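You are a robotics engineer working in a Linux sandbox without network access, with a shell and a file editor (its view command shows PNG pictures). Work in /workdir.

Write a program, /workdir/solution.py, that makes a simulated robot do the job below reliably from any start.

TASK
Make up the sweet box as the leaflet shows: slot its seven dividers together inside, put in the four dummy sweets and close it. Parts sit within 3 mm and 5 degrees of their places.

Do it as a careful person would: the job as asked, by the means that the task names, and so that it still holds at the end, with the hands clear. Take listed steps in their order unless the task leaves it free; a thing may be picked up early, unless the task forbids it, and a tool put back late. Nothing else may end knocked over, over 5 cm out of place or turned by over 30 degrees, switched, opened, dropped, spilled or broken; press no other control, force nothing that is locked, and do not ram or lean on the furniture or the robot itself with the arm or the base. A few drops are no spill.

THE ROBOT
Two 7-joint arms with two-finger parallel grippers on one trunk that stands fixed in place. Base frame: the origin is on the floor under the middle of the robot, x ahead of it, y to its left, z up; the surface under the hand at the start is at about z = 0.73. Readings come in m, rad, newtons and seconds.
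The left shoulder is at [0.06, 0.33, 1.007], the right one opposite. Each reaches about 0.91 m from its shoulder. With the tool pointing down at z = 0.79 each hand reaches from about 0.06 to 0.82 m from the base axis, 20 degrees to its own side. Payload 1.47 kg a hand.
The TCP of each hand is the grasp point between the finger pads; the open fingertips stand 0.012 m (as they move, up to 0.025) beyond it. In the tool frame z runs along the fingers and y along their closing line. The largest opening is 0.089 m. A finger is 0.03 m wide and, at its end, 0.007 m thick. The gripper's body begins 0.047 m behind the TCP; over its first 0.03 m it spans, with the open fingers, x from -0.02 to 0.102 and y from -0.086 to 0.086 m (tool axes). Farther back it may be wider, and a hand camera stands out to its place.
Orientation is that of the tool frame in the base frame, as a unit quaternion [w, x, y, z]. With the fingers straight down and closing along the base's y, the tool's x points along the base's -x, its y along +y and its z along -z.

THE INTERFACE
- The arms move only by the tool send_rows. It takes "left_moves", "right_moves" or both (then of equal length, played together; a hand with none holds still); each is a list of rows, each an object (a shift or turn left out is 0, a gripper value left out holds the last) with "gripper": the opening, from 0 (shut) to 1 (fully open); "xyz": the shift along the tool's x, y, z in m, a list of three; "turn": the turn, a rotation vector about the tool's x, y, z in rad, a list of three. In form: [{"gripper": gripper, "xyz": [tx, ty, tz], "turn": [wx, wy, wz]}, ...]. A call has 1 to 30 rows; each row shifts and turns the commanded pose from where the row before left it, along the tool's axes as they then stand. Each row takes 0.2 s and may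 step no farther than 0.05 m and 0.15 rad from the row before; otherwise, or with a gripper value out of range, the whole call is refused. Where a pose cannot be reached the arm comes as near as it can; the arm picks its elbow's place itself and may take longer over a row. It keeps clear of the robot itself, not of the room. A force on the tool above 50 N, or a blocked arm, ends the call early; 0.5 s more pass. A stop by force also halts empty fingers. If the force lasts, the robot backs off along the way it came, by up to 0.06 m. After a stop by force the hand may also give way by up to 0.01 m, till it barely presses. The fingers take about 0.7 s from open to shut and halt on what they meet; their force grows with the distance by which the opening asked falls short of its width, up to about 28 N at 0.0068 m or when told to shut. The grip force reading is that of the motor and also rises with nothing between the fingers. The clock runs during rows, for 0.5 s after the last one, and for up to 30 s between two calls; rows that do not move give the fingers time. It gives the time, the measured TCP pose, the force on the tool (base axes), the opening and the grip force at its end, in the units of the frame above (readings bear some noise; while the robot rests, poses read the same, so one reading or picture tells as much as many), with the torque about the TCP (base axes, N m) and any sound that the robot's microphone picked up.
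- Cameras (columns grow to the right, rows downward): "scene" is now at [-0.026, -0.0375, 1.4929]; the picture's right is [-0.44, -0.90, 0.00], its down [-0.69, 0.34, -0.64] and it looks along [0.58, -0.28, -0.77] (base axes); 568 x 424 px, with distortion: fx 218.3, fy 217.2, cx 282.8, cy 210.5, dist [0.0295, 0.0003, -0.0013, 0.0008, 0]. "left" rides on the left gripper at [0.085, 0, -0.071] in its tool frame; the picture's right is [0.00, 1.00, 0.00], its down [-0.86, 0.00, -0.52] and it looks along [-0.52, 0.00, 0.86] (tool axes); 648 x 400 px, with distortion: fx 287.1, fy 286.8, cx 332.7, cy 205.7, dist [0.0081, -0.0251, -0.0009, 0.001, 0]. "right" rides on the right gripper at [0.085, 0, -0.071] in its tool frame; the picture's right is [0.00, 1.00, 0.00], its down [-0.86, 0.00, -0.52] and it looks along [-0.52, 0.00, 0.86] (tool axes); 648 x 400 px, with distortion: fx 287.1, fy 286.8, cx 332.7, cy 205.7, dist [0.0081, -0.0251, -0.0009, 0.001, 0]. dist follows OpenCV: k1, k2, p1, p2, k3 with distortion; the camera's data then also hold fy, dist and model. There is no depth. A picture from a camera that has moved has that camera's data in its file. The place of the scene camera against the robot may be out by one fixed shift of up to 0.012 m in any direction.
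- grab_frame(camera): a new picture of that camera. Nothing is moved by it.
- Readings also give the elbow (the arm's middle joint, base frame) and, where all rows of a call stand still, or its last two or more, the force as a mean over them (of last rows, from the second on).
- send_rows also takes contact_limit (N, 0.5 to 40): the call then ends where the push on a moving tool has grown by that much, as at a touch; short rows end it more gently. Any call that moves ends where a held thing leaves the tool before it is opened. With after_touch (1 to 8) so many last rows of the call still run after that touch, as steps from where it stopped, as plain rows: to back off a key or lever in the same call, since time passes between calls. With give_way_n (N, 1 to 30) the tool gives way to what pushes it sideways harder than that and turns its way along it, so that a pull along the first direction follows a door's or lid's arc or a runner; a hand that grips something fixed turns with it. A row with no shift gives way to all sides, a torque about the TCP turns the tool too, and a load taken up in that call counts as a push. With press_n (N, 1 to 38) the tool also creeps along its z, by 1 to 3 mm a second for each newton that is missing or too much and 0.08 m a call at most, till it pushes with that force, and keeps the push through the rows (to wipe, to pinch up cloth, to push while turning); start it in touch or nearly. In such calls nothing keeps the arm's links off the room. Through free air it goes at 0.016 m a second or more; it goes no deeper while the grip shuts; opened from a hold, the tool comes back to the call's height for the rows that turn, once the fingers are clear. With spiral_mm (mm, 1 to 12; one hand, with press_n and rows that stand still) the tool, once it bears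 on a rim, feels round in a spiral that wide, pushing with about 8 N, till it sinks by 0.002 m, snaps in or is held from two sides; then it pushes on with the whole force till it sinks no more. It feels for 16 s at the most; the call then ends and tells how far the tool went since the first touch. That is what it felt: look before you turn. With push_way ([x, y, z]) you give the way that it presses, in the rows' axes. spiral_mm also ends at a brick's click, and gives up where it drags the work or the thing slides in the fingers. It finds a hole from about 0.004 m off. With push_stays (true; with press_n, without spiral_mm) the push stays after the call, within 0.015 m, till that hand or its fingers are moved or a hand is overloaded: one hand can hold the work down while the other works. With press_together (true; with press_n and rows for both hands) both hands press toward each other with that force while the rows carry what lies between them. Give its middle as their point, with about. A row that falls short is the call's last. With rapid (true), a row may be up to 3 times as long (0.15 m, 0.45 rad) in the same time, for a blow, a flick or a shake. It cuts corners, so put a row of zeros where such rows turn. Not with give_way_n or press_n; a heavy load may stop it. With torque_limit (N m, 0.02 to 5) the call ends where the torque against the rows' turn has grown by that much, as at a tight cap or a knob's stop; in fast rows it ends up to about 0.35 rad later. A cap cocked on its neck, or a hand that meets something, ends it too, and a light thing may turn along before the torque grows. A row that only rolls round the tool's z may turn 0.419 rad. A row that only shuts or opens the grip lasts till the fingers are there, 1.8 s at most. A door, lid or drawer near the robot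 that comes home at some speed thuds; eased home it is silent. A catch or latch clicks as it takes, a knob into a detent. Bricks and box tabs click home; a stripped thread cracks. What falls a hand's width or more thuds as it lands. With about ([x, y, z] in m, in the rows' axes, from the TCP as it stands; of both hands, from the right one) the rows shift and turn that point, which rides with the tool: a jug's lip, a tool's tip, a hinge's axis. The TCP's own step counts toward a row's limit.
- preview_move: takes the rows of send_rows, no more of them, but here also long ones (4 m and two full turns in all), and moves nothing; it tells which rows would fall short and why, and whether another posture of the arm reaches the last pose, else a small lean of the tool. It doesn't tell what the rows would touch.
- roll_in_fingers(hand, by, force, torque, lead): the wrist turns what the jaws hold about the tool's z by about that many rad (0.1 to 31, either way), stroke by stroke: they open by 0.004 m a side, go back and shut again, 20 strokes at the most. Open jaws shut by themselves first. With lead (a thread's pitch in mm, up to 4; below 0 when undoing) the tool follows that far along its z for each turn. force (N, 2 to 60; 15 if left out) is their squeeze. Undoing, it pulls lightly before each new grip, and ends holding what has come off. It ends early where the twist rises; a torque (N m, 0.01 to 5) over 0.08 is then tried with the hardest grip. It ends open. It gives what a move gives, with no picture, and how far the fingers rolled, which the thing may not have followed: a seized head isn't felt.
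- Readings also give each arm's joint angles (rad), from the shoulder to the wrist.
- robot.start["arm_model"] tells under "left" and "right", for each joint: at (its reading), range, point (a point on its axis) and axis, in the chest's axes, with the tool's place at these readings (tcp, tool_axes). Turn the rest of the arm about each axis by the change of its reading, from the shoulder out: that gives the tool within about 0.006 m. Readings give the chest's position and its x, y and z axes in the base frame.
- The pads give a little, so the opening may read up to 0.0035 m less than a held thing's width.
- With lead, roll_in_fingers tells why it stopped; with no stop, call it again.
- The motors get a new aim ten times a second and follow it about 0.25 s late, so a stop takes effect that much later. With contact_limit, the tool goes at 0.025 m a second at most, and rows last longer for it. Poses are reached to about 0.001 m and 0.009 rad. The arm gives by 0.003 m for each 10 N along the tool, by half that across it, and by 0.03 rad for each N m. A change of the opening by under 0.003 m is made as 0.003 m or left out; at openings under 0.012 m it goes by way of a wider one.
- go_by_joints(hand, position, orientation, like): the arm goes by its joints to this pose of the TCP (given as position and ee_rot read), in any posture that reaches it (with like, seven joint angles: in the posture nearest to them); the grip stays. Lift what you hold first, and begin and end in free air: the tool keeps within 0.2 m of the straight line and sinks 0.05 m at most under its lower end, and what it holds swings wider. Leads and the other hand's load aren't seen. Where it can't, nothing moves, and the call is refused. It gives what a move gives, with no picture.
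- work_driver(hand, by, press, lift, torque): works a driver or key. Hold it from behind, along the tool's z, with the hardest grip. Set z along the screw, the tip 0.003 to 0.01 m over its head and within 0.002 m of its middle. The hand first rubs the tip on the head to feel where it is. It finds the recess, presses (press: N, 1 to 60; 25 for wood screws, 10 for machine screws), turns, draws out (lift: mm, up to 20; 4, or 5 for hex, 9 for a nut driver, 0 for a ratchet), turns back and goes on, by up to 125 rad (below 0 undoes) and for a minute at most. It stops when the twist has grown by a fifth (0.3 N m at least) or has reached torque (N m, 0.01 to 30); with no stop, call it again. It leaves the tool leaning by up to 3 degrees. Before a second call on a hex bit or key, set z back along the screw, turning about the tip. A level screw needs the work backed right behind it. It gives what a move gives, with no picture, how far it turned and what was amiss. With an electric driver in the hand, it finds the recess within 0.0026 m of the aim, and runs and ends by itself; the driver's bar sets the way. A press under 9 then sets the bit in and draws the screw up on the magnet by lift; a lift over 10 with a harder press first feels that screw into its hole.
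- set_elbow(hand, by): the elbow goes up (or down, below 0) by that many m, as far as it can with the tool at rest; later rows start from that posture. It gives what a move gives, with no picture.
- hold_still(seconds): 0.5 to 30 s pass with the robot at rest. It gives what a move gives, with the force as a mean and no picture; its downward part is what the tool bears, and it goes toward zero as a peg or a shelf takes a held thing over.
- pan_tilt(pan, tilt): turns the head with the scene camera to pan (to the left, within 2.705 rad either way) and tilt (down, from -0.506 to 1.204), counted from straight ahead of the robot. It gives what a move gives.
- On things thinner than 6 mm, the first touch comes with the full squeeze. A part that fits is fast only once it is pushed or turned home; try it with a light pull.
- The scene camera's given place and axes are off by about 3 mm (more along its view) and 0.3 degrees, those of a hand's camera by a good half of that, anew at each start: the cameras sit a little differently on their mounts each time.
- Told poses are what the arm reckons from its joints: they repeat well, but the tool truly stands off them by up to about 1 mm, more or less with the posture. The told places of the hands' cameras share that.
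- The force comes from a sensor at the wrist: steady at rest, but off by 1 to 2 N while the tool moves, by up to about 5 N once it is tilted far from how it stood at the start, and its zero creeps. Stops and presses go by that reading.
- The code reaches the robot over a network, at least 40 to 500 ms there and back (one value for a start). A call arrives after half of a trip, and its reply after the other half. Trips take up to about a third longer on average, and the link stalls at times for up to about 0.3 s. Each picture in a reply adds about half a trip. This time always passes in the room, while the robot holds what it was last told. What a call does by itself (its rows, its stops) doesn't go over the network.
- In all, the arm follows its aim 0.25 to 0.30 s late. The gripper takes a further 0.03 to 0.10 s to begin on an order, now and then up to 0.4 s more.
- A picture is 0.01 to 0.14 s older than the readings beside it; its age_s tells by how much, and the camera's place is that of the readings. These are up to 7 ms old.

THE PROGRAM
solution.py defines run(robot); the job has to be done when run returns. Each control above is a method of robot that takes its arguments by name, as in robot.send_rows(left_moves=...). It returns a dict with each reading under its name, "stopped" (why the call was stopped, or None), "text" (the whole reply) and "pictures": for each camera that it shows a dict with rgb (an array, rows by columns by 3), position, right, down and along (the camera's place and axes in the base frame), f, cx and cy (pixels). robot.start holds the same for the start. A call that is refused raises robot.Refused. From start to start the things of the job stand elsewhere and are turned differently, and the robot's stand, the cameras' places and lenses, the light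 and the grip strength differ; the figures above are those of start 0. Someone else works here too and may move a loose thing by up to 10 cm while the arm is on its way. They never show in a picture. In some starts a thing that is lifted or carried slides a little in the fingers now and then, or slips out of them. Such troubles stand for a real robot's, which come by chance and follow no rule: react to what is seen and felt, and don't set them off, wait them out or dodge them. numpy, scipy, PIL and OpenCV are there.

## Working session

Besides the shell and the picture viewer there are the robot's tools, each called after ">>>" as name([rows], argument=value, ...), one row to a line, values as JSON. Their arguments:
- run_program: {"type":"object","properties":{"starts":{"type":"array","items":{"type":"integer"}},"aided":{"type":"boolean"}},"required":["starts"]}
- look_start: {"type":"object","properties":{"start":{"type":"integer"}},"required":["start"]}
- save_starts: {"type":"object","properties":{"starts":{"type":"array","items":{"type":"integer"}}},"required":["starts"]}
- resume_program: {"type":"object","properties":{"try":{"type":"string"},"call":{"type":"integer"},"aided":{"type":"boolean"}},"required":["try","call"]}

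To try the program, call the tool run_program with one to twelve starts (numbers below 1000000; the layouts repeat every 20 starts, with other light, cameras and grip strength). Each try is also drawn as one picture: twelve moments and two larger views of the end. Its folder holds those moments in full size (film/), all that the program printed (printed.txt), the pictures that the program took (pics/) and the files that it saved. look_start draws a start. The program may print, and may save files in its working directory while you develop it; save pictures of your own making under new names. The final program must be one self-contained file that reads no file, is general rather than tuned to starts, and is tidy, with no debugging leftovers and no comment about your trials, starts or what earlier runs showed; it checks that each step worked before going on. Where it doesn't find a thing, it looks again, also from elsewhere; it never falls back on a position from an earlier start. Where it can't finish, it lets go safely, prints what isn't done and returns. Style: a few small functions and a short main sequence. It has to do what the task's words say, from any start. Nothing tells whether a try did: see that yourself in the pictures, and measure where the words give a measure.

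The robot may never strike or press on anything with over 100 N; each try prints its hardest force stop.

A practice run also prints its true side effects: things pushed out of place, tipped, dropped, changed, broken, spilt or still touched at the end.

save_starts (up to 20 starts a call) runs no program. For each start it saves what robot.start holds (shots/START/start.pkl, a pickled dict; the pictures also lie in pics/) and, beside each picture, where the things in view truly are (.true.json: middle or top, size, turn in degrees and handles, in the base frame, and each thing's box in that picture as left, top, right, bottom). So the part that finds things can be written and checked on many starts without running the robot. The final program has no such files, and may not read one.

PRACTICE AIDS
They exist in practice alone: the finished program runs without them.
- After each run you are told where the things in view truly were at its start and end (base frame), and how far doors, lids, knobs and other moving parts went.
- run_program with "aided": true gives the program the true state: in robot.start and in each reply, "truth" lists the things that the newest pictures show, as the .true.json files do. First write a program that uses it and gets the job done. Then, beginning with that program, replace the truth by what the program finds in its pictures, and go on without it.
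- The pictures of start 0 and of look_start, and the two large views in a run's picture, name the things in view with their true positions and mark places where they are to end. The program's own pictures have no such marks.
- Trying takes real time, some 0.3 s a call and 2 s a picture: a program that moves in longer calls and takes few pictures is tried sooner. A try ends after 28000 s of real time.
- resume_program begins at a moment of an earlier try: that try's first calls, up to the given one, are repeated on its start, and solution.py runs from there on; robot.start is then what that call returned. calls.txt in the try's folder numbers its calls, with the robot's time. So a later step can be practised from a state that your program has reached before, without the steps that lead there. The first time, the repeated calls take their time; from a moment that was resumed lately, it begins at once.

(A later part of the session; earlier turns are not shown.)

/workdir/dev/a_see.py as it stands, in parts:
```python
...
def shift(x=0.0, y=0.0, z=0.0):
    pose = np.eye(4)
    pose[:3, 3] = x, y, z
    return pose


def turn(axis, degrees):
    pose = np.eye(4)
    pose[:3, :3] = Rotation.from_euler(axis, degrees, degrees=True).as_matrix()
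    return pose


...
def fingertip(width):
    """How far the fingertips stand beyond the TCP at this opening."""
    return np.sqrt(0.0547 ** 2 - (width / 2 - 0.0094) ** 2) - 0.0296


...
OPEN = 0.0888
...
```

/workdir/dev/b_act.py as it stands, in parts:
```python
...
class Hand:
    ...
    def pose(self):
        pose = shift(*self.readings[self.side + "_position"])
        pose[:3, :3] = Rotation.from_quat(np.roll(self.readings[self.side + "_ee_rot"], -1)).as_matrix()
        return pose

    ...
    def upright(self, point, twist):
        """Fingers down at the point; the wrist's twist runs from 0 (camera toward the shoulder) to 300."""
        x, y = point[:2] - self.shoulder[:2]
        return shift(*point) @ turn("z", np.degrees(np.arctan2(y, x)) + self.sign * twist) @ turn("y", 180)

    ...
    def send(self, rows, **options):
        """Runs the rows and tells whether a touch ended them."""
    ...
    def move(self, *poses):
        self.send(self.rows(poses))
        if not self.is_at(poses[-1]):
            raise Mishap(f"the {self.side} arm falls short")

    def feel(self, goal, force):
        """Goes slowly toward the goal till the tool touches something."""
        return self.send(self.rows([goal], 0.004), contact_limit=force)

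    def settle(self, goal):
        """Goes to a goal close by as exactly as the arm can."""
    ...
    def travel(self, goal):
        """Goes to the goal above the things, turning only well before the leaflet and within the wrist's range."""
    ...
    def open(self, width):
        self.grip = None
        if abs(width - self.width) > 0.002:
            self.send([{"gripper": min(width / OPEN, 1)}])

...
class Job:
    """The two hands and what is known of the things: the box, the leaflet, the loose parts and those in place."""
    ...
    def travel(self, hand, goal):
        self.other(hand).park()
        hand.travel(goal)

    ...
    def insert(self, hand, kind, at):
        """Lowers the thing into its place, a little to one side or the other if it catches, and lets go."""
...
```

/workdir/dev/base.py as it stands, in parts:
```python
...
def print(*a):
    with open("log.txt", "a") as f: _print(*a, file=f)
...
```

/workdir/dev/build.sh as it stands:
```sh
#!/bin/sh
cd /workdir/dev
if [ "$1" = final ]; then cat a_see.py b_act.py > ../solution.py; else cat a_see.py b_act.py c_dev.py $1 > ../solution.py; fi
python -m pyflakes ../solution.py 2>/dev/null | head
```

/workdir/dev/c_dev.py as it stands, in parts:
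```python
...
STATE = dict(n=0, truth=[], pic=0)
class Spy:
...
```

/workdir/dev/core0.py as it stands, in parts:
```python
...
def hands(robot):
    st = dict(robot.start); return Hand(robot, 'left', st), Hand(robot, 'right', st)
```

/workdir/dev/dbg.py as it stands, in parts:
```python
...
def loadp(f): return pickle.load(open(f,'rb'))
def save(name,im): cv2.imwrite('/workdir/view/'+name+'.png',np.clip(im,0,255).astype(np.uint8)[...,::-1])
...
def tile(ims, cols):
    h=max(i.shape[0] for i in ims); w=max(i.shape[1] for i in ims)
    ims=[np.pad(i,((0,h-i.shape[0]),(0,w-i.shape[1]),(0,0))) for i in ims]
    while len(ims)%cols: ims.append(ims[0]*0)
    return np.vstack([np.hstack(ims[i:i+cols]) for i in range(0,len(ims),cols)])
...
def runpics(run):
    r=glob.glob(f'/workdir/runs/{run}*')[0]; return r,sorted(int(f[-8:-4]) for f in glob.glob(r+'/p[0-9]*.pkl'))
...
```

```bash
cd /workdir/dev; python summ.py 021
```

```text
021_start10  | L:L
    49 DROP u0.89 [([36, 2, 769], -90.0, 10)] <49 put_in dropped> | L: p16 <71 press_home the divider does not go down> | L:R -0 p-0 | L:R
    139 DROP u0.09 [([72, 235, 751], -90.0, 0)] <139 put_in dropped> | L:L -0 p-0 | L:L
    199 DROP u0.52 [([-45, 69, 767], -92.0, 90)] <199 put_in dropped> | L:L <228 pick_up something is in the fingers' way> | L:R <255 take the fingers shut on nothing> | L:L <284 pick_up something is in the fingers' way> | L:R <311 take the fingers shut on nothing> | L:R <339 take the fingers shut on nothing> | L:R <367 take the fingers shut on nothing> | L:RH <403 hand_over the long divider is not in the fingers> | L:LH -0 p-0 | S:R
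    502 DROP u0.28 [([67, 152, 752], -66.0, 75)] <502 put_in dropped> | S:L 8 p-0 | S:L
    564 DROP u0.54 [([-11, 122, 740], -164.0, 90)] <564 put_in dropped> | S:R <592 take the fingers shut on nothing> | S:L <618 pick_up something is in the fingers' way> | S:L <646 take the fingers shut on nothing> | S:R <677 take the fingers shut on nothing> | S:L <716 take the fingers shut on nothing> | S:R <747 take the fingers shut on nothing> | S:R <773 pick_up the short divider is not where it was> | S:L <796 pick_up the short divider is not where it was> | S:L <824 take the fingers shut on nothing> GAVE UP END 829
021_start11  | L:L
    49 DROP u0.19 [([122, 185, 760], -90.0, 0)] <49 put_in dropped> | L:L -1 p-1 | L:L
    113 DROP u0.52 [([2, 73, 769], -94.0, 91)] <113 put_in dropped> | L:LH -1 p-0 | L:R
    211 DROP u0.21 [([72, 127, 762], -89.0, 7)] <211 put_in dropped> | L:L 2 p-1 | S:L
    273 DROP u0.25 [([96, 168, 748], -114.0, 93)] <273 put_in dropped> | S:LH 8 p-0 | S:R
    373 DROP u0.91 [([0, 17, 754], -1.0, 2)] <373 put_in dropped> | S: p-0 | S:L
    420 DROP u0.65 [([-2, 30, 778], -156.0, 0)] <420 put_in dropped> | S:L 8 p-1 | S:L
    486 DROP u0.95 [([0, 50, 754], 179.0, 3)] <486 put_in dropped> | S: p-1 END 517
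021_start3  | L:L
    49 DROP u0.51 [([85, 112, 756], -90.0, 3)] <49 put_in dropped> | L:L -0 p-0 | L:L
    113 DROP u0.69 [([-5, 33, 772], -91.0, 12)] <113 put_in dropped> | L:R 0 p0 | L:R
    174 DROP u0.67 [([-34, -1, 754], -90.0, 0)] <174 put_in dropped> | L: p-1 | S:R
    216 DROP u0.69 [([-1, 54, 778], -24.0, 0)] <216 put_in dropped> | S:L 8 p-0 | S:L
    284 DROP u0.49 [([39, 141, 745], -151.0, 84)] <284 put_in dropped> | S:LH 8 p-0 | S:R {360   ! right hand out of reach, approached as far as the arm can row }
    373 DROP u0.95 [([1, -51, 754], 0.0, 0)] <373 put_in dropped> | S: p-0 | S:L
    420 DROP u0.77 [([6, 62, 769], -168.0, 89)] <420 put_in dropped> | S:L <448 take the fingers shut on nothing> | S:L <476 take the fingers shut on nothing> | S:LH 8 p0 END 557
021_start4  | L:L
    49 DROP u0.97 [([35, -1, 754], -90.0, 0)] <49 put_in dropped> | L: p-1 | L:R
    90 DROP u0.52 [([28, 84, 783], -89.0, 20)] <90 put_in dropped> | L:R 4 p-0 | L:R
    152 DROP u0.26 [([-37, 151, 770], -88.0, 13)] <152 put_in dropped> | L:L -0 p-1 | S:L
    221 DROP u0.84 [([8, -12, 769], -173.0, 90)] <221 put_in dropped> | S:RH 12 12 11 22 23 11 22 11 <373 insert the short divider does not go into its place> 13 | S:L 21 11 11 21 21 11 21 11 <494 insert the short divider does not go into its place> -3 | S:RH 8 p-0 | S:L
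    591 DROP u0.69 [([18, 68, 771], -157.0, 94)] <591 put_in dropped> | S:RH 9 8 p-0 | S:L
    696 DROP u0.16 [([22, 194, 749], -102.0, 89)] <696 put_in dropped> | S:LH 8 p-1 | S:R {792   ! STOP stopped in row 2 (right hand): the held thing left the to} <792 pick_up stopped in row 2 (right hand): the held thing left t> | S:L
    825 DROP u0.54 [([-25, 131, 751], -143.0, 0)] <825 put_in dropped> | S:L 9 7 p-0 END 893
```

```bash
cd /workdir/dev; awk '($1>=205 && $1<=403)||($1>=570 && $1<=680)' ../runs/021_start10/log.txt | grep -v "overview\|look_over\|jump\|take_stock\|free_hands\|put_in\|pick_up [lr][ei][fg]" | cut -c1-200
```

```text
205    fit sight box q0.92 [ 0.3598 -0.111   0.7724] [-89.6  -0.    0. ] d [-4.1 -1.4  0.4] [ 0.  -0.  -1.5] err [-5.2 -6.   0.4] T yaw -90.0 tilt 0
205    fit sight leaflet q0.61 [ 0.5991 -0.1589  0.7302] [-9. -0. -0.] d [-0.6 -5.6  0.2] [-0.  -0.  -0.8] 
218    fit measure_box box q0.95 [ 0.3643 -0.1049  0.7729] [90.  -0.  -0.1] d [-0.4  0.5  0.6] [-0.1 -0.   0.2] err [-0.7  0.1  0.9] T yaw -90.0 tilt 0
218    fit survey long divider q0.25 [ 0.3238 -0.0314  0.7506] [-87.9   0.6  -0. ] d [ 3.5  2.  -0.4] [-0.   0.6  1.6] err [  3.8   4.6 -16.4] T yaw -92.0 tilt 90
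218    fit survey long divider q0.42 [ 0.3146 -0.0326  0.7506] [85.6 -0.2  0.2] d [-0.4  0.2 -0.4] [ 0.2 -0.2 -1.6] err [ -5.4   3.4 -16.4] T yaw -92.0 tilt 90
218    fit survey long divider q0.40 [ 0.3314 -0.0334  0.7541] [82.7 -0.1  0. ] d [-2.7 -1.1  3.1] [ 0.  -0.1  2. ] err [ 11.4   2.6 -12.9] T yaw -92.0 tilt 90
218    fit survey long divider q0.94 [ 0.3192 -0.0367  0.767 ] [ 88.6 -16.5  90.5] d [-1.1  0.5  1.2] [1.6 0.1 3.2] err [-0.8 -0.7  0. ] T yaw -92.0 tilt 90
218   choose ('left', array([ 0.319, -0.037,  0.767]), array([-91.4,  16.5,  89.5]), 'grip', 'pinch [0.022 0.021 0.   ] 0.0240', 'twist 150 strain 0.32')
226    fit pick_up long divider q0.90 [ 0.3194 -0.036   0.768 ] [-91.7  16.2  89.3] d [-1.   0.8 -0.2] [-0.1 -0.3  0.3] err [-0.6  0.   1. ] T yaw -92.0 tilt 90
228   feel True left [-0.5  0.5 17.7] z 0.7988 F [-0.5, 1.0, 1.6] M [-0.08, 0.03, -0.05]
228 MISHAP in pick_up something is in the fingers' way
234    fit sight box q0.92 [ 0.3599 -0.111   0.7724] [-89.6  -0.    0. ] d [-4.9 -1.6  0.4] [ 0.  -0.  -1.6] err [-5.1 -6.   0.4] T yaw -90.0 tilt 0
234    fit sight leaflet q0.60 [ 0.5992 -0.1586  0.7302] [-9.1 -0.  -0. ] d [  0.8 -12.3   0.2] [-0.  -0.   3.7] 
246    fit measure_box box q0.95 [ 0.3642 -0.1048  0.7731] [90.   0.  -0.1] d [0.1 0.  0.2] [-0.1  0.  -0. ] err [-0.8  0.2  1.1] T yaw -90.0 tilt 0
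246    fit survey long divider q0.27 [ 0.3265 -0.033   0.7484] [-89.4   0.4   0.2] d [-0.4  3.  -2.6] [0.2 0.4 2.2] err [  6.5   3.  -18.6] T yaw -92.0 tilt 90
246    fit survey long divider q0.43 [ 0.317  -0.0333  0.7512] [83.7 -0.2 -0.2] d [-3.4 -0.2  0.2] [-0.2 -0.2 -1.4] err [ -3.    2.7 -15.8] T yaw -92.0 tilt 90
246    fit survey long divider q0.46 [ 0.3326 -0.0337  0.7521] [81.9 -0.   0. ] d [-3.8  0.   1.1] [ 0.  -0.   0.5] err [ 12.6   2.3 -14.9] T yaw -92.0 tilt 90
246    fit survey long divider q0.92 [ 0.3193 -0.0366  0.7672] [ 88.6 -16.6  90.2] d [0.1 1.  0.9] [9.  0.1 2.1] err [-0.7 -0.6  0.2] T yaw -92.0 tilt 90
246   choose ('right', array([ 0.319, -0.037,  0.767]), array([ 88.6, -16.6, -89.8]), 'grip', 'pinch [ 0.022 -0.021  0.   ] 0.0240', 'twist 134 strain 0.21')
251    fit pick_up long divider q0.93 [ 0.3193 -0.037   0.7673] [ 88.5 -16.5 -89.7] d [-0.4 -0.2 -0. ] [0.  0.1 0.2] err [-0.7 -1.   0.3] T yaw -92.0 tilt 90
253   feel True left [-1.4 -0.3  5.3] z 0.7991 F [-0.3, -0.8, 0.9] M [0.1, -0.02, 0.02]
255 MISHAP in take the fingers shut on nothing
261    fit sight box q0.92 [ 0.3598 -0.111   0.7724] [-89.7  -0.    0. ] d [-4.2 -1.   0.4] [ 0.  -0.  -1.2] err [-5.2 -6.   0.4] T yaw -90.0 tilt 0
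261    fit sight leaflet q0.61 [ 0.5991 -0.1588  0.7302] [-9. -0. -0.] d [ 1.4 -4.   0.2] [-0.  -0.  -0.1] 
274    fit measure_box box q0.95 [ 0.3643 -0.1044  0.7731] [89.9  0.1 -0.1] d [ 0.3 -0.1  0.1] [-0.1  0.1 -0.1] err [-0.6  0.5  1.1] T yaw -90.0 tilt 0
274    fit survey long divider q0.27 [ 0.3197 -0.0266  0.7511] [81.6  0.2  0.2] d [-0.8  6.4  0.1] [0.2 0.2 1.6] err [ -0.3   9.4 -15.9] T yaw -92.0 tilt 90
274    fit survey long divider q0.48 [ 0.3328 -0.0388  0.7506] [81.  -0.6  0. ] d [-0.4  0.1 -0.4] [ 0.  -0.6 -0.5] err [ 12.8  -2.8 -16.4] T yaw -92.0 tilt 90
274    fit survey long divider q0.96 [ 0.3196 -0.0366  0.7669] [-91.5  16.5  90.1] d [ 8.2 -0.4 -0.1] [-14.6   1.8  -4.9] err [-0.4 -0.6 -0.1] T yaw -92.0 tilt 90
274   choose ('left', array([ 0.32 , -0.037,  0.767]), array([-91.5,  16.5,  90.1]), 'grip', 'pinch [ 0.022  0.021 -0.   ] 0.0240', 'twist 150 strain 0.32')
282    fit pick_up long divider q0.92 [ 0.3192 -0.0358  0.7682] [-91.8  16.2  89.9] d [-1.1  1.1  0.4] [-0.1 -0.3  0.3] err [-0.8  0.2  1.2] T yaw -92.0 tilt 90
284   feel True left [-0.6 -0.1 17.9] z 0.7993 F [-0.3, 0.9, 0.7] M [-0.08, 0.02, -0.05]
284 MISHAP in pick_up something is in the fingers' way
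290    fit sight box q0.92 [ 0.3596 -0.1111  0.7723] [89.9  0.  -0. ] d [6.4 7.  0.3] [-0.   0.   4.1] err [-5.4 -6.1  0.3] T yaw -90.0 tilt 0
290    fit sight leaflet q0.61 [ 0.5991 -0.1589  0.7303] [-9. -0. -0.] d [ 0.1 -7.2  0.3] [-0.  -0.  -1.3] 
302    fit measure_box box q0.95 [ 0.3641 -0.1046  0.7729] [90.   0.  -0.1] d [-0.1  0.2 -0.2] [-0.1  0.   0.1] err [-0.9  0.4  0.9] T yaw -90.0 tilt 0
302    fit survey long divider q0.23 [ 0.3265 -0.0357  0.7472] [-89.5   0.5   0.2] d [ 4.1  4.1 -3.8] [0.1 0.5 4.2] err [  6.5   0.3 -19.8] T yaw -92.0 tilt 90
302    fit survey long divider q0.33 [ 0.3153 -0.0307  0.7521] [-95.3   0.    0.1] d [-0.7 -1.5  1.1] [ 0.1  0.  -1.1] err [ -4.7   5.3 -14.9] T yaw -92.0 tilt 90
302    fit survey long divider q0.33 [ 0.3316 -0.0341  0.7532] [80.8 -0.  -0. ] d [-3.9  0.2  2.2] [-0.  -0.   0.9] err [ 11.6   1.9 -13.8] T yaw -92.0 tilt 90
302    fit survey long divider q0.92 [ 0.3192 -0.0366  0.7669] [-91.4  16.5  89.6] d [8.  3.  0.6] [-10.6   0.4  -3. ] err [-0.8 -0.6 -0.1] T yaw -92.0 tilt 90
302   choose ('right', array([ 0.319, -0.037,  0.767]), array([ 88.6, -16.5, -89.6]), 'grip', 'pinch [ 0.034 -0.021  0.   ] 0.0240', 'twist 135 strain 0.22')
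307    fit pick_up long divider q0.96 [ 0.3192 -0.037   0.7676] [ 88.5 -16.4 -89.6] d [-0.2 -0.8 -0. ] [0.  0.1 0.1] err [-0.8 -1.   0.6] T yaw -92.0 tilt 90
309   feel True left [ 0.3 -0.8  1.7] z 0.7989 F [-0.3, -0.7, 1.2] M [0.06, -0.06, 0.02]
311 MISHAP in take the fingers shut on nothing
317    fit sight box q0.93 [ 0.3596 -0.1103  0.7724] [-89.6  -0.    0. ] d [-4.  -1.4  0.4] [ 0.  -0.  -3.1] err [-5.4 -5.3  0.4] T yaw -90.0 tilt 0
317    fit sight leaflet q0.61 [ 0.5991 -0.1587  0.7302] [-9. -0. -0.] d [-1.1 -6.6  0.2] [-0.  -0.  -0.6] 
330    fit measure_box box q0.94 [ 0.3642 -0.1038  0.7732] [89.7  0.1 -0.1] d [ 0.8 -0.1  0.2] [-0.1  0.1 -0.3] err [-0.8  1.2  1.2] T yaw -90.0 tilt 0
330    fit survey long divider q0.31 [ 0.3319 -0.0274  0.7528] [82.9 -0.4  0.2] d [-3.8 -5.9  1.8] [ 0.2 -0.4  0.7] err [ 12.9   8.6 -14.2] T yaw -90.0 tilt 90
330    fit survey long divider q0.31 [ 0.3163 -0.0272  0.7543] [83.4  0.2 -0.1] d [-3.3  2.3  3.3] [-0.1  0.2 -0.4] err [ -2.7   8.8 -12.7] T yaw -90.0 tilt 90
330    fit survey long divider q0.95 [ 0.3185 -0.0363  0.7671] [-90.2  16.5  90.4] d [5.4 5.2 0.3] [-16.2   0.2  -4.8] err [-0.5 -0.3  0.1] T yaw -90.0 tilt 90
330   choose ('right', array([ 0.318, -0.036,  0.767]), array([ 89.8, -16.5, -90.4]), 'grip', 'pinch [ 0.034 -0.021 -0.   ] 0.0240', 'twist 134 strain 0.21')
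335    fit pick_up long divider q0.93 [ 0.3182 -0.0368  0.7673] [ 89.8 -16.5 -90.3] d [-0.4 -0.4  0.2] [ 0.1 -0.   0. ] err [-0.8 -0.8  0.3] T yaw -90.0 tilt 90
337   feel True left [ 0.1 -0.2  2.1] z 0.7991 F [-0.3, -0.3, 1.4] M [0.09, -0.03, 0.0]
339 MISHAP in take the fingers shut on nothing
345    fit sight box q0.91 [ 0.3594 -0.11    0.7724] [-89.8  -0.    0. ] d [-4.6 -0.5  0.4] [ 0.  -0.  -3.2] err [-5.6 -6.   0.4] T yaw -90.0 tilt 0
345    fit sight leaflet q0.60 [ 0.5991 -0.1587  0.7303] [-9.1 -0.  -0. ] d [  3.5 -12.7   0.3] [-0.  -0.   2.9] 
358    fit measure_box box q0.94 [ 0.364  -0.1034  0.7731] [89.7  0.  -0.1] d [ 0.4  0.2 -0. ] [-0.1  0.  -0.1] err [-1.   0.6  1.1] T yaw -90.0 tilt 0
358    fit survey long divider q0.12 [ 0.3229 -0.0265  0.7511] [77.5 -0.5  0.5] d [ 0.1 -0.9  0.1] [ 0.4 -0.5 -4.6] err [  6.9   9.5 -15.9] T yaw -89.0 tilt 90
358    fit survey long divider q0.24 [ 0.3254 -0.0391  0.7468] [-87.8   0.    0.1] d [ 2.   3.6 -4.2] [0.1 0.  1.5] err [  9.4  -3.1 -20.2] T yaw -89.0 tilt 90
358    fit survey long divider q0.25 [ 0.3126 -0.0278  0.7501] [85.6  0.1 -0. ] d [-3.   2.1 -0.9] [-0.   0.1 -0.5] err [ -3.4   8.2 -16.9] T yaw -89.0 tilt 90
358    fit survey long divider q0.87 [ 0.3159 -0.0364  0.767 ] [-88.9  16.3  91.5] d [ 6.8  1.8 -0.3] [-19.5   1.2  -5.5] err [-0.1 -0.4  0. ] T yaw -89.0 tilt 90
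358   choose ('right', array([ 0.316, -0.036,  0.767]), array([ 91.1, -16.3, -91.5]), 'grip', 'pinch [ 0.034 -0.021 -0.001] 0.0240', 'twist 133 strain 0.20')
363    fit pick_up long divider q0.89 [ 0.3158 -0.0369  0.7672] [ 91.  -16.3 -91.3] d [-0.4 -0.3  0.2] [0.1 0.1 0. ] err [-0.2 -0.9  0.2] T yaw -89.0 tilt 90
365   feel True left [-0.4 -0.2  2.6] z 0.7993 F [-0.4, -0.6, 0.9] M [0.1, -0.03, 0.0]
367 MISHAP in take the fingers shut on nothing
372    fit sight box q0.94 [ 0.3579 -0.1074  0.7725] [-89.7  -0.    0.1] d [-4.4  0.2  0.5] [ 0.1 -0.  -2.1] err [-5.1 -5.4  0.5] T yaw -90.0 tilt 0
372    fit sight leaflet q0.61 [ 0.5991 -0.1589  0.7302] [-9. -0. -0.] d [-0.2 -6.2  0.2] [-0.  -0.  -0.2] 
383    fit measure_box box q0.94 [ 0.3624 -0.1011  0.7732] [90.3  0.1 -0. ] d [2.3 1.7 0.1] [-0.   0.1  0.6] err [-0.6  0.9  1.2] T yaw -90.0 tilt 0
383    fit survey long divider q0.26 [ 0.3209 -0.022   0.7529] [89.1 -0.9  0.1] d [-0.3 -4.7  1.9] [ 0.1 -0.9  1. ] err [ 11.9  14.  -14.1] T yaw -86.0 tilt 91
383    fit survey long divider q0.22 [ 0.3063 -0.0207  0.7499] [87.7 -0.3 -0.1] d [ 1.7  2.6 -1.1] [-0.1 -0.3 -2.4] err [ -2.7  15.3 -17.1] T yaw -86.0 tilt 91
383    fit survey long divider q0.10 [ 0.3131 -0.0287  0.7513] [84.7 -0.1 -0. ] d [-6.   1.2  0.3] [-0.  -0.1 -1.5] err [  4.1   7.3 -15.7] T yaw -86.0 tilt 91
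383    fit survey long divider q0.91 [ 0.3089 -0.0363  0.7669] [-86.   16.1  89.7] d [8.  0.9 1.8] [-7.9  0.  -4.1] err [-0.1 -0.3 -0.1] T yaw -86.0 tilt 91
383   choose ('right', array([ 0.309, -0.036,  0.767]), array([ 94. , -16.1, -89.7]), 'grip', 'pinch [ 0.022 -0.021  0.   ] 0.0240', 'twist 130 strain 0.18')
388    fit pick_up long divider q0.83 [ 0.3087 -0.0369  0.7673] [ 93.9 -16.2 -89.8] d [-0.4 -0.5  0.2] [-0.1  0.1 -0.1] err [-0.3 -0.9  0.3] T yaw -86.0 tilt 91
390   feel True left [-0.  -0.1  1.3] z 0.7948 F [0.0, -0.9, 1.0] M [0.11, -0.02, 0.02]
392   take 0.0264 18.3 F [0.0, -0.8, 3.0]
393 hand_over right long divider
395    fit measure_hold long divider q0.71 [ 0.3097 -0.0369  0.8141] [ 94.1 -15.2 -93.2] d [-0.8  1.5 -0.7] [-3.5 -0.1  0.9] err [-0.3 -0.9 -0.9] T yaw -86.0 tilt 94
403    fit measure_hold long divider q0.02 [0.4401 0.0598 0.8799] [ 20.5   1.3 -46.7] d [-0.   0.  -0.7] [-0.   0.5  0. ] err [108.1  89.8 113.9] T yaw -89.0 tilt 89
403 MISHAP in hand_over the long divider is not in the fingers
570    fit sight box q1.00 [ 0.3631 -0.0936  0.7725] [96.2  0.  -0. ] d [14.7 -0.2  0.5] [-0.   0.   7.6] err [-4.9 -5.6  0.5] T yaw -84.0 tilt 0
570    fit sight leaflet q0.61 [ 0.5992 -0.1589  0.7303] [-8.9 -0.  -0. ] d [ 0.8 -5.   0.3] [-0.  -0.  -0.1] 
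583    fit measure_box box q1.00 [ 0.3677 -0.0876  0.7729] [96.3  0.   0. ] d [-0.4  0.   0.6] [0.  0.  0.2] err [-0.3  0.4  0.9] T yaw -84.0 tilt 0
583    fit survey short divider q0.14 [0.3566 0.0329 0.7508] [ 7.9  0.5 -0.1] d [-4.3 -0.6 -0.2] [-0.1  0.5 -0.6] err [-0.4 -2.1 10.8] T yaw -164.0 tilt 90
583    fit survey short divider q0.43 [0.3537 0.045  0.746 ] [15.8  0.1  0.6] d [-2.6  4.1 -5. ] [0.6 0.1 3.1] err [-3.3 10.   6. ] T yaw -164.0 tilt 90
583    fit survey short divider q0.64 [0.3591 0.0263 0.7443] [15.5 -0.2 -0.8] d [ 3.3 -0.3 -6.7] [-0.8 -0.2  2.4] err [ 2.1 -8.7  4.3] T yaw -164.0 tilt 90
583    fit survey short divider q0.98 [0.3565 0.0352 0.7404] [16.  -0.1 87.8] d [2.5 5.2 1.4] [ 1.3  0.4 -6.5] err [-0.5  0.2  0.4] T yaw -164.0 tilt 90
583   choose ('right', array([0.357, 0.035, 0.74 ]), array([16. , -0.1, 87.8]), 'grip', 'pinch [0.022 0.021 0.001] 0.0241', 'twist 213 strain 1.30')
588    fit pick_up short divider q0.88 [0.3567 0.0352 0.7404] [16.  0. 88.] d [0.1 0.  0. ] [ 0.2 -0.  -0.2] err [-0.3  0.2  0.4] T yaw -164.0 tilt 90
590   feel True left [-0.  -0.1  2.3] z 0.7632 F [-0.1, -0.8, 0.6] M [0.1, -0.03, 0.01]
592 MISHAP in take the fingers shut on nothing
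598    fit sight box q1.00 [ 0.3631 -0.0936  0.7725] [96.2  0.  -0. ] d [14.5  0.7  0.5] [-0.   0.   7.5] err [-4.9 -5.6  0.5] T yaw -84.0 tilt 0
598    fit sight leaflet q0.61 [ 0.599  -0.1586  0.7303] [-9. -0. -0.] d [  1.8 -13.3   0.3] [-0.  -0.   3.4] 
611    fit measure_box box q1.00 [ 0.3677 -0.087   0.7724] [96.1 -0.1 -0. ] d [ 0.6 -0.  -0.5] [-0.  -0.1 -0.2] err [-0.3  1.   0.4] T yaw -84.0 tilt 0
611    fit survey short divider q0.36 [0.3593 0.0314 0.7458] [16.1 -0.3 -1.3] d [ 1.4 -7.2 -5.2] [-1.3 -0.3 -1.2] err [ 2.3 -7.6  5.8] T yaw -164.0 tilt 90
611    fit survey short divider q0.56 [0.3549 0.0486 0.735 ] [15.9  0.   0.2] d [ -3.2   7.  -16. ] [0.2 0.  0.4] err [-2.1  9.6 -5. ] T yaw -164.0 tilt 90
611    fit survey short divider q0.24 [0.356  0.0397 0.7516] [16.4 -0.2 -0. ] d [0.6 0.3 0.6] [-0.  -0.2  0.7] err [-1.   0.7 11.6] T yaw -164.0 tilt 90
611    fit survey short divider q0.98 [0.3566 0.0394 0.7407] [16.1 -0.3 90.1] d [5.6 1.5 1.2] [-5.8  0.5 -2.4] err [-0.4  0.4  0.7] T yaw -164.0 tilt 90
611   choose ('left', array([0.357, 0.039, 0.741]), array([-163.9,    0.3,  -90.1]), 'grip', 'pinch [ 0.022 -0.021 -0.   ] 0.0240', 'twist 63 strain 0.01')
616    fit pick_up short divider q0.91 [0.3564 0.0392 0.741 ] [-164.1    0.2  -90.2] d [ 0.3 -0.3  0.2] [-0.   0.1 -0.1] err [-0.6  0.2  1. ] T yaw -164.0 tilt 90
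618   feel True left [ 0.2 -0.   8.6] z 0.7705 F [-0.9, 1.0, 0.5] M [-0.14, -0.07, -0.02]
618 MISHAP in pick_up something is in the fingers' way
624    fit sight box q0.97 [ 0.3645 -0.0976  0.7725] [96.2  0.  -0. ] d [15.   2.1  0.5] [-0.   0.   7.9] err [-5.5 -5.6  0.5] T yaw -84.0 tilt 0
624    fit sight leaflet q0.60 [ 0.5991 -0.1586  0.7303] [-9.1 -0.  -0. ] d [  3.5 -14.2   0.3] [-0.  -0.   2.8] 
637    fit measure_box box q0.99 [ 0.3686 -0.0914  0.7726] [96.3 -0.1 -0.1] d [-4.5 -0.4  0.2] [-0.1 -0.1  0.2] err [-1.4  0.6  0.6] T yaw -84.0 tilt 0
637    fit survey short divider q0.18 [0.3564 0.038  0.7493] [ 7.8  0.4 -0.5] d [-3.8  0.2 -1.7] [-0.5  0.4 -3.6] err [-0.6 -1.   9.3] T yaw -164.0 tilt 90
637    fit survey short divider q0.31 [0.3573 0.0376 0.7465] [24.3 -0.3 -0.7] d [-4.  -1.3 -4.5] [-0.7 -0.3  0.4] err [ 0.3 -1.4  6.5] T yaw -164.0 tilt 90
637    fit survey short divider q0.99 [0.3564 0.0391 0.7413] [16.1 -0.  90.4] d [7.  0.3 0.4] [-6.4 -0.4 -2. ] err [-0.6  0.1  1.3] T yaw -164.0 tilt 90
637   choose ('left', array([0.356, 0.039, 0.741]), array([-163.9,    0. ,  -90.4]), 'grip', 'pinch [ 0.022 -0.021 -0.   ] 0.0240', 'twist 63 strain 0.01')
642    fit pick_up short divider q0.90 [0.3564 0.039  0.7408] [-164.     0.2  -90.4] d [0.  0.5 0.1] [0.  0.1 0.1] err [-0.6 -0.   0.8] T yaw -164.0 tilt 90
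644   feel True left [0.1 0.6 1.9] z 0.7636 F [-0.4, 1.1, -0.2] M [-0.12, -0.07, -0.01]
646 MISHAP in take the fingers shut on nothing
652    fit sight box q0.98 [ 0.3645 -0.0977  0.7725] [96.2  0.  -0. ] d [13.9  2.2  0.5] [-0.   0.   8.4] err [-5.5 -5.7  0.5] T yaw -84.0 tilt 0
652    fit sight leaflet q0.60 [ 0.599  -0.1586  0.7302] [-9. -0. -0.] d [  3.2 -12.3   0.2] [-0. -0.  3.] 
665    fit measure_box box q1.00 [ 0.3686 -0.0914  0.7726] [96.2 -0.1 -0.1] d [ 0. -0.  0.] [-0.1 -0.1 -0. ] err [-1.4  0.6  0.6] T yaw -84.0 tilt 0
665    fit survey short divider q0.42 [0.3552 0.0489 0.7372] [15.1 -0.2  0.2] d [  3.    8.3 -13.8] [ 0.2 -0.2  1.1] err [-1.8  8.9 -2.8] T yaw -164.0 tilt 90
665    fit survey short divider q0.46 [0.3587 0.0323 0.7462] [15.7  0.1 -1.4] d [ 2.2 -0.4 -4.8] [-1.4  0.1  1.2] err [ 1.7 -7.7  6.2] T yaw -164.0 tilt 90
665    fit survey short divider q0.18 [0.3563 0.0396 0.7512] [16.6  0.  -0. ] d [ 2.1 -1.6  0.2] [-0.   0.  -0.1] err [-0.7 -0.4 11.2] T yaw -164.0 tilt 90
665    fit survey short divider q0.98 [0.3561 0.0401 0.7415] [15.6 -0.  89.1] d [5.6 1.3 0.8] [-4.8  0.8 -3.6] err [-0.9  0.1  1.5] T yaw -164.0 tilt 90
665   choose ('right', array([0.356, 0.04 , 0.741]), array([-164.4,    0. ,  -89.1]), 'grip', 'pinch [ 0.022 -0.021  0.   ] 0.0240', 'twist 37 strain 0.02')
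673    fit pick_up short divider q0.88 [0.3561 0.0393 0.7403] [-164.3   -0.   -89.3] d [0.2 1.2 0.8] [-0.1 -0.2 -0. ] err [-0.9 -0.7  0.3] T yaw -164.0 tilt 90
675   feel True left [-0.1 -0.   2.1] z 0.7633 F [-0.1, -0.5, 0.4] M [0.08, -0.02, 0.01]
677 MISHAP in take the fingers shut on nothing
```

```bash
cd /workdir/dev; python - <<'E'
import json
for l in open('../runs/021_start10/trace.jsonl'):
    e=json.loads(l)
    if e['n'] in (590,591,592,644,645,646):
        r=e['r']; h='right' if 'right_moves' in e['kw'] else 'left'
        print(e['n'],str(e['kw'])[-80:],r[h+'_position'],r[h+'_gripper_width'],r[h+'_grip_force'],r[h+'_ft_force'],r['stopped'])
E
cat > d.py <<'E'
def tr(robot, hand, f):
    robot.grab_frame(camera=hand.side)
    return [t for t in STATE['truth'] if f(t)][0]
def state(h): return f"z {h.pose[2,3]:.4f} w {h.width:.4f} gf {h.readings[h.side+'_grip_force']} F {h.readings[h.side+'_ft_force']}"
def run(robot):
    robot = Spy(robot); job = Job(robot); h = job.hands[0]; h.gains = 1; job.hands[1].gains = 1; h.free_x = 0.55
    job.hands[1].parked = True
    h.open(0.04); h.travel(h.upright(np.array([0.5, 0.1, 0.85]), 100))
    for name, pitch, press, extra in (('plain', 0, 0, 0), ('deeper', 0, 0, 0.002), ('press5', 0, 5, 0), ('press15', 0, 15, 0), ('pitch10', 10, 0, 0.001), ('pitch20p', 20, 6, 0)):
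        t = tr(robot, h, lambda t: t['name'] == 'long divider' and t['tilt'] > 60)
        P = shift(*t['centre']) @ turn('z', t['yaw'] % 180 - 180 * (t['yaw'] % 180 > 90))
        g = min((P @ shift(0.06, 0, -0.003) @ turn('z', s) @ turn('y', 180 + pitch) @ shift(z=-fingertip(0.024)) for s in (0, 180)), key=h.strain)
        h.open(0.034); h.move(shift(z=0.04) @ g); h.settle(shift(z=0.012 + 0.0003 * pitch) @ g)
        h.feel(g, 4); print(name, t['centre'], t['yaw'], 'touch', state(h))
        if extra: h.send([{'xyz': [0, 0, extra]}]); print('   ', state(h))
        if press: h.send([{'xyz': [0, 0, 0]}] * 4 + [{'gripper': 0.018 / OPEN}] + [{'xyz': [0, 0, 0]}] * 3, press_n=press)
        else: h.send([{'gripper': 0.018 / OPEN}])
        print('    shut', state(h))
        h.move(shift(z=0.015) @ h.pose); t = tr(robot, h, lambda t: t['name'] == 'long divider' and t['tilt'] > 50)
        print('    lifted', state(h), t['centre'], t['tilt'])
        h.move(shift(z=-0.011) @ h.pose); h.open(0.04); h.move(shift(z=0.04) @ h.pose)
E
./build.sh d.py
```

```text
590 38155e-05, -0.0006557050940940085, 0.0003227325017035584]}], 'contact_limit': 4} [0.3779, 0.0411, 0.7632] 0.0336 0.0 [-0.1, -0.8, 0.6] stopped in row 8 (right hand): the force on the tool changed by as much as was asked; the commanded pose now lies on the row's line, as far along as the tool got
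591 {'right_moves': [{'gripper': 0.20336283075150624}]} [0.3785, 0.042, 0.7656] 0.018 0.2 [-0.3, -2.4, 5.1] None
592 {'right_moves': [{'xyz': [0, 0, 0]}]} [0.3785, 0.0421, 0.7656] 0.018 0.4 [-0.4, -2.4, 4.9] None
644 232e-05, 0.00039266214455370207, -0.00019205249916042551]}], 'contact_limit': 4} [0.3355, 0.0324, 0.7636] 0.034 0.4 [-0.4, 1.1, -0.2] stopped in row 8 (left hand): the force on the tool changed by as much as was asked; the commanded pose now lies on the row's line, as far along as the tool got
645 {'left_moves': [{'gripper': 0.20285401574034398}]} [0.3364, 0.031, 0.766] 0.0176 0.1 [-0.4, 0.5, 4.5] None
646 {'left_moves': [{'xyz': [0, 0, 0]}]} [0.3364, 0.031, 0.766] 0.0176 0.0 [-0.6, 0.7, 4.9] None
```

>>> resume_program(try="019_start3", call=112, aided=true)

```text
start 3: the program crashed; ended at 264 s after 61 calls; force stops 0; side effects: sw long2 is still touched; picture: runs/022_start3/film.png
truly, at the start (base frame, m): long divider middle [0.378, 0.23, 0.751], turned -90.0 degrees; long divider middle [0.486, 0.23, 0.751], turned -90.0 degrees; long divider middle [0.558, 0.23, 0.751], turned -90.0 degrees; short divider middle [0.342, 0.23, 0.751], turned -90.0 degrees; short divider middle [0.414, 0.23, 0.751], turned -90.0 degrees; short divider middle [0.45, 0.23, 0.751], turned -90.0 degrees; short divider middle [0.522, 0.23, 0.751], turned -90.0 degrees; green dummy sweet middle [0.537, 0.0, 0.753], turned -179.0 degrees; blue dummy sweet middle [0.582, 0.03, 0.753], turned 157.0 degrees; green dummy sweet middle [0.538, -0.175, 0.753], turned 64.0 degrees; blue dummy sweet middle [0.695, 0.275, 0.744], turned -37.0 degrees; window lid middle [0.48, -0.303, 0.758], turned -8.0 degrees; sweet box middle [0.415, -0.005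, 0.755], turned -90.0 degrees; divider board middle [0.45, -0.005, 0.739], turned -90.0 degrees; sweet box leaflet middle [0.732, -0.003, 0.863], turned -93.0 degrees
truly, at the end (base frame, m): long divider middle [0.378, 0.23, 0.751], turned -90.0 degrees; long divider middle [0.486, 0.23, 0.751], turned -90.0 degrees; long divider middle [0.475, 0.104, 0.746], turned 177.0 degrees; short divider middle [0.342, 0.23, 0.751], turned -90.0 degrees; short divider middle [0.414, 0.23, 0.751], turned -90.0 degrees; short divider middle [0.45, 0.23, 0.751], turned -90.0 degrees; short divider middle [0.522, 0.23, 0.751], turned -90.0 degrees; green dummy sweet middle [0.537, 0.0, 0.753], turned -179.0 degrees; blue dummy sweet middle [0.582, 0.03, 0.753], turned 157.0 degrees; green dummy sweet middle [0.538, -0.175, 0.753], turned 64.0 degrees; blue dummy sweet middle [0.695, 0.275, 0.744], turned -37.0 degrees; window lid middle [0.48, -0.303, 0.758], turned -8.0 degrees; divider board middle [0.45, -0.005, 0.739], turned -90.0 degrees; sweet box middle [0.415, -0.006, 0.755], turned -90.0 degrees; sweet box leaflet middle [0.732, -0.003, 0.863], turned -93.0 degrees
plain [0.477, 0.102, 0.74] 177.0 touch z 0.7639 w 0.0344 gf 0.0 F [-0.2, 0.1, 0.6]
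    shut z 0.7646 w 0.0240 gf 16.3 F [0.1, -1.6, 2.4]
    lifted z 0.7779 w 0.0240 gf 15.9 F [0.0, -0.2, -0.2] [0.477, 0.102, 0.754] 90
deeper [0.477, 0.103, 0.74] 177.0 touch z 0.7638 w 0.0340 gf 0.1 F [0.5, -0.5, 0.4]
    z 0.7638 w 0.0340 gf 0.1 F [-0.8, 0.0, 3.8]
    shut z 0.7644 w 0.0240 gf 18.4 F [-1.8, 0.6, 6.1]
    lifted z 0.7757 w 0.0240 gf 18.1 F [0.3, -0.3, -0.4] [0.476, 0.104, 0.752] 90
press5 [0.476, 0.104, 0.74] 177.0 touch z 0.7640 w 0.0335 gf 0.0 F [0.3, -0.5, 0.4]
    shut z 0.7643 w 0.0240 gf 16.2 F [-0.6, -1.0, 5.2]
    lifted z 0.7768 w 0.0240 gf 16.3 F [0.2, -0.4, -0.6] [0.476, 0.104, 0.752] 90
press15 [0.476, 0.104, 0.74] 177.0 touch z 0.7638 w 0.0340 gf 0.3 F [0.1, -0.1, 0.2]
    shut z 0.7643 w 0.0240 gf 16.3 F [-5.6, 0.7, 16.2]
Traceback (most recent call last):
  File "solution.py", line 1090, in run
    h.move(shift(z=0.015) @ h.pose); t = tr(robot, h, lambda t: t['name'] == 'long divider' and t['tilt'] > 50)
    ~~~~~~^^^^^^^^^^^^^^^^^^^^^^^^^
  File "solution.py", line 558, in move
    raise Mishap(f"the {self.side} arm falls short")
<run_path>.Mishap: the left arm falls short
```

```bash
cd /workdir/dev; cat > d.py <<'E'
def tr(robot, hand, f):
    robot.grab_frame(camera=hand.side)
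    return [t for t in STATE['truth'] if f(t)][0]
def state(h): return f"z {h.pose[2,3]:.4f} w {h.width:.4f} gf {h.readings[h.side+'_grip_force']} F {h.readings[h.side+'_ft_force']} tilt {np.degrees(h.pose[2,:2]).round(2)}"
def run(robot):
    robot = Spy(robot); job = Job(robot); h = job.hands[1]; h.gains = 1; job.hands[0].gains = 1; h.free_x = 0.55
    h.open(0.04); h.travel(h.upright(np.array([0.37, 0.04, 0.85]), 60))
    f = lambda t: t['name'] == 'short divider' and t['tilt'] > 60 and t['centre'][0] < .39
    for name, x, press, extra in (('plain', .022, 0, 0), ('plain-', -.03, 0, 0), ('plain', .05, 0, 0), ('deeper', .022, 0, 0.003), ('press5', .022, 5, 0), ('press10', .022, 10, 0)):
        t = tr(robot, h, f)
        P = shift(*t['centre']) @ turn('z', t['yaw'] % 180 - 180 * (t['yaw'] % 180 > 90))
        g = min((P @ shift(x, 0, -0.003) @ turn('z', s) @ turn('y', 180) @ shift(z=-fingertip(0.024)) for s in (0, 180)), key=h.strain)
        h.open(0.032); h.move(shift(z=0.04) @ g); h.settle(shift(z=0.03) @ g)
        h.feel(g, 4); print(name, x, t['centre'], t['yaw'], 'touch', state(h)); z = h.pose[2, 3]
        if extra: h.send([{'xyz': [0, 0, extra]}]); print('   ', state(h))
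        if press: h.send([{'xyz': [0, 0, 0]}] * 4 + [{'gripper': 0.018 / OPEN}] + [{'xyz': [0, 0, 0]}] * 3, press_n=press)
        else: h.send([{'gripper': 0.018 / OPEN}])
        print('    shut', state(h))
        h.send([{'xyz': [0, 0, -0.015]}]); t = tr(robot, h, f)
        print('    lifted', state(h), t['centre'], t['tilt'])
        h.send([{'xyz': [0, 0, h.pose[2, 3] - z - 0.003]}]); h.open(0.032); h.send([{'xyz': [0, 0, -0.04]}])
E
./build.sh d.py
```

```text
(no output)
```

>>> resume_program(try="021_start10", call=569, aided=true)

```text
start 10: the program ran to its end; ended at 860 s after 89 calls; force stops 0; side effects: none; picture: runs/023_start10/film.png
truly, at the start (base frame, m): long divider middle [0.328, 0.13, 0.751], turned -90.0 degrees; long divider middle [0.436, 0.13, 0.751], turned -90.0 degrees; long divider middle [0.508, 0.13, 0.751], turned -90.0 degrees; short divider middle [0.292, 0.13, 0.751], turned -90.0 degrees; short divider middle [0.364, 0.13, 0.751], turned -90.0 degrees; short divider middle [0.4, 0.13, 0.751], turned -90.0 degrees; short divider middle [0.472, 0.13, 0.751], turned -90.0 degrees; green dummy sweet middle [0.654, 0.126, 0.744], turned -179.0 degrees; blue dummy sweet middle [0.525, -0.218, 0.753], turned 85.0 degrees; green dummy sweet middle [0.525, -0.063, 0.753], turned -112.0 degrees; blue dummy sweet middle [0.538, -0.01, 0.753], turned 116.0 degrees; window lid middle [0.326, -0.379, 0.758], turned 79.0 degrees; sweet box middle [0.365, -0.105, 0.755], turned -90.0 degrees; divider board middle [0.4, -0.105, 0.739], turned -90.0 degrees; sweet box leaflet middle [0.7, -0.168, 0.863], turned -99.0 degrees
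truly, at the end (base frame, m): long divider middle [0.335, -0.092, 0.754], turned -84.0 degrees; long divider middle [0.369, -0.089, 0.754], turned -84.0 degrees; long divider middle [0.403, -0.085, 0.754], turned -84.0 degrees; short divider middle [0.37, -0.105, 0.754], turned -174.0 degrees; short divider middle [0.357, 0.043, 0.74], turned -164.0 degrees; short divider middle [0.399, 0.136, 0.751], turned -90.0 degrees; short divider middle [0.436, 0.064, 0.748], turned -68.0 degrees; green dummy sweet middle [0.654, 0.126, 0.744], turned -179.0 degrees; blue dummy sweet middle [0.524, -0.218, 0.753], turned 85.0 degrees; green dummy sweet middle [0.524, -0.063, 0.753], turned -112.0 degrees; blue dummy sweet middle [0.537, -0.01, 0.753], turned 116.0 degrees; window lid middle [0.326, -0.379, 0.758], turned 79.0 degrees; sweet box middle [0.368, -0.088, 0.755], turned -84.0 degrees; divider board middle [0.399, -0.105, 0.739], turned -90.0 degrees; sweet box leaflet middle [0.7, -0.168, 0.863], turned -99.0 degrees
plain 0.022 [0.357, 0.035, 0.74] -164.0 touch z 0.7635 w 0.0320 gf 0.0 F [0.2, -0.9, 0.4] tilt [-0.02  0.11]
    shut z 0.7655 w 0.0180 gf 0.0 F [0.0, -1.4, 3.9] tilt [-0.16  0.32]
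    lifted z 0.7780 w 0.0180 gf 0.1 F [0.0, -0.8, -0.1] tilt [-0.02  0.11] [0.357, 0.039, 0.74] 90
plain- -0.03 [0.357, 0.039, 0.74] -164.0 touch z 0.7703 w 0.0324 gf 0.2 F [0.1, -1.1, 0.6] tilt [-0.24  0.08]
    shut z 0.7703 w 0.0184 gf 0.1 F [-0.1, -0.8, 0.0] tilt [-0.24  0.08]
    lifted z 0.7854 w 0.0184 gf 0.0 F [-0.2, -1.0, -0.1] tilt [-0.36  0.07] [0.357, 0.039, 0.74] 90
plain 0.05 [0.357, 0.039, 0.74] -164.0 touch z 0.7874 w 0.0324 gf 0.3 F [-0.2, -0.8, 0.4] tilt [0.11 0.02]
    shut z 0.7879 w 0.0184 gf 0.3 F [-0.1, -0.7, 1.3] tilt [0.11 0.02]
    lifted z 0.8014 w 0.0184 gf 0.0 F [-0.1, -0.8, 0.1] tilt [ 0.13 -0.1 ] [0.357, 0.039, 0.74] 90
deeper 0.022 [0.357, 0.039, 0.74] -164.0 touch z 0.7643 w 0.0320 gf 0.0 F [-0.1, -1.0, 0.6] tilt [-0.02  0.11]
    z 0.7642 w 0.0320 gf 0.1 F [-2.2, -3.5, 6.3] tilt [-0.05  0.34]
    shut z 0.7656 w 0.0180 gf 0.2 F [-0.7, 0.0, 5.9] tilt [-0.15  0.21]
    lifted z 0.7754 w 0.0180 gf 0.0 F [-0.1, -0.7, -0.1] tilt [ 0.03 -0.23] [0.357, 0.043, 0.74] 90
press5 0.022 [0.357, 0.043, 0.74] -164.0 touch z 0.7720 w 0.0320 gf 0.0 F [-0.1, -0.8, 0.1] tilt [ 0.14 -0.21]
    shut z 0.7659 w 0.0184 gf 0.4 F [-1.4, -2.7, 6.1] tilt [-0.15  0.21]
    lifted z 0.7779 w 0.0184 gf 0.1 F [0.2, -0.7, -0.1] tilt [-0.24  0.08] [0.357, 0.043, 0.74] 90
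press10 0.022 [0.357, 0.043, 0.74] -164.0 touch z 0.7722 w 0.0320 gf 0.0 F [0.0, -1.3, 0.9] tilt [-0.03  0.23]
    shut z 0.7724 w 0.0188 gf 1.5 F [-4.4, 1.5, 10.3] tilt [-0.2   0.55]
    lifted z 0.7806 w 0.0180 gf 0.0 F [-0.1, -0.7, -0.1] tilt [0.08 0.24] [0.357, 0.043, 0.74] 90
```

```bash
cd /workdir/dev; ls ../runs/023_start10/p0*.pkl | xargs -n1 basename | tr '\n' ' '; python - <<'E'
import sys; sys.path.insert(0,'/workdir/dev')
from dbg import *
r,ns=runpics('023_start10'); ims=[loadp(f'{r}/p{n:04d}.pkl')['pic']['rgb'] for n in ns[:2]]
r,ns=runpics('021_start10'); ims+=[loadp(f'{r}/p{n:04d}.pkl')['pic']['rgb'] for n in (583,588)]
save('m',cv2.resize(tile(ims,2),None,fx=1.2,fy=1.2))
E
```

```text
p0004.pkl p0012.pkl p0016.pkl p0029.pkl p0033.pkl p0046.pkl p0050.pkl p0058.pkl p0062.pkl p0071.pkl p0075.pkl p0086.pkl 
```

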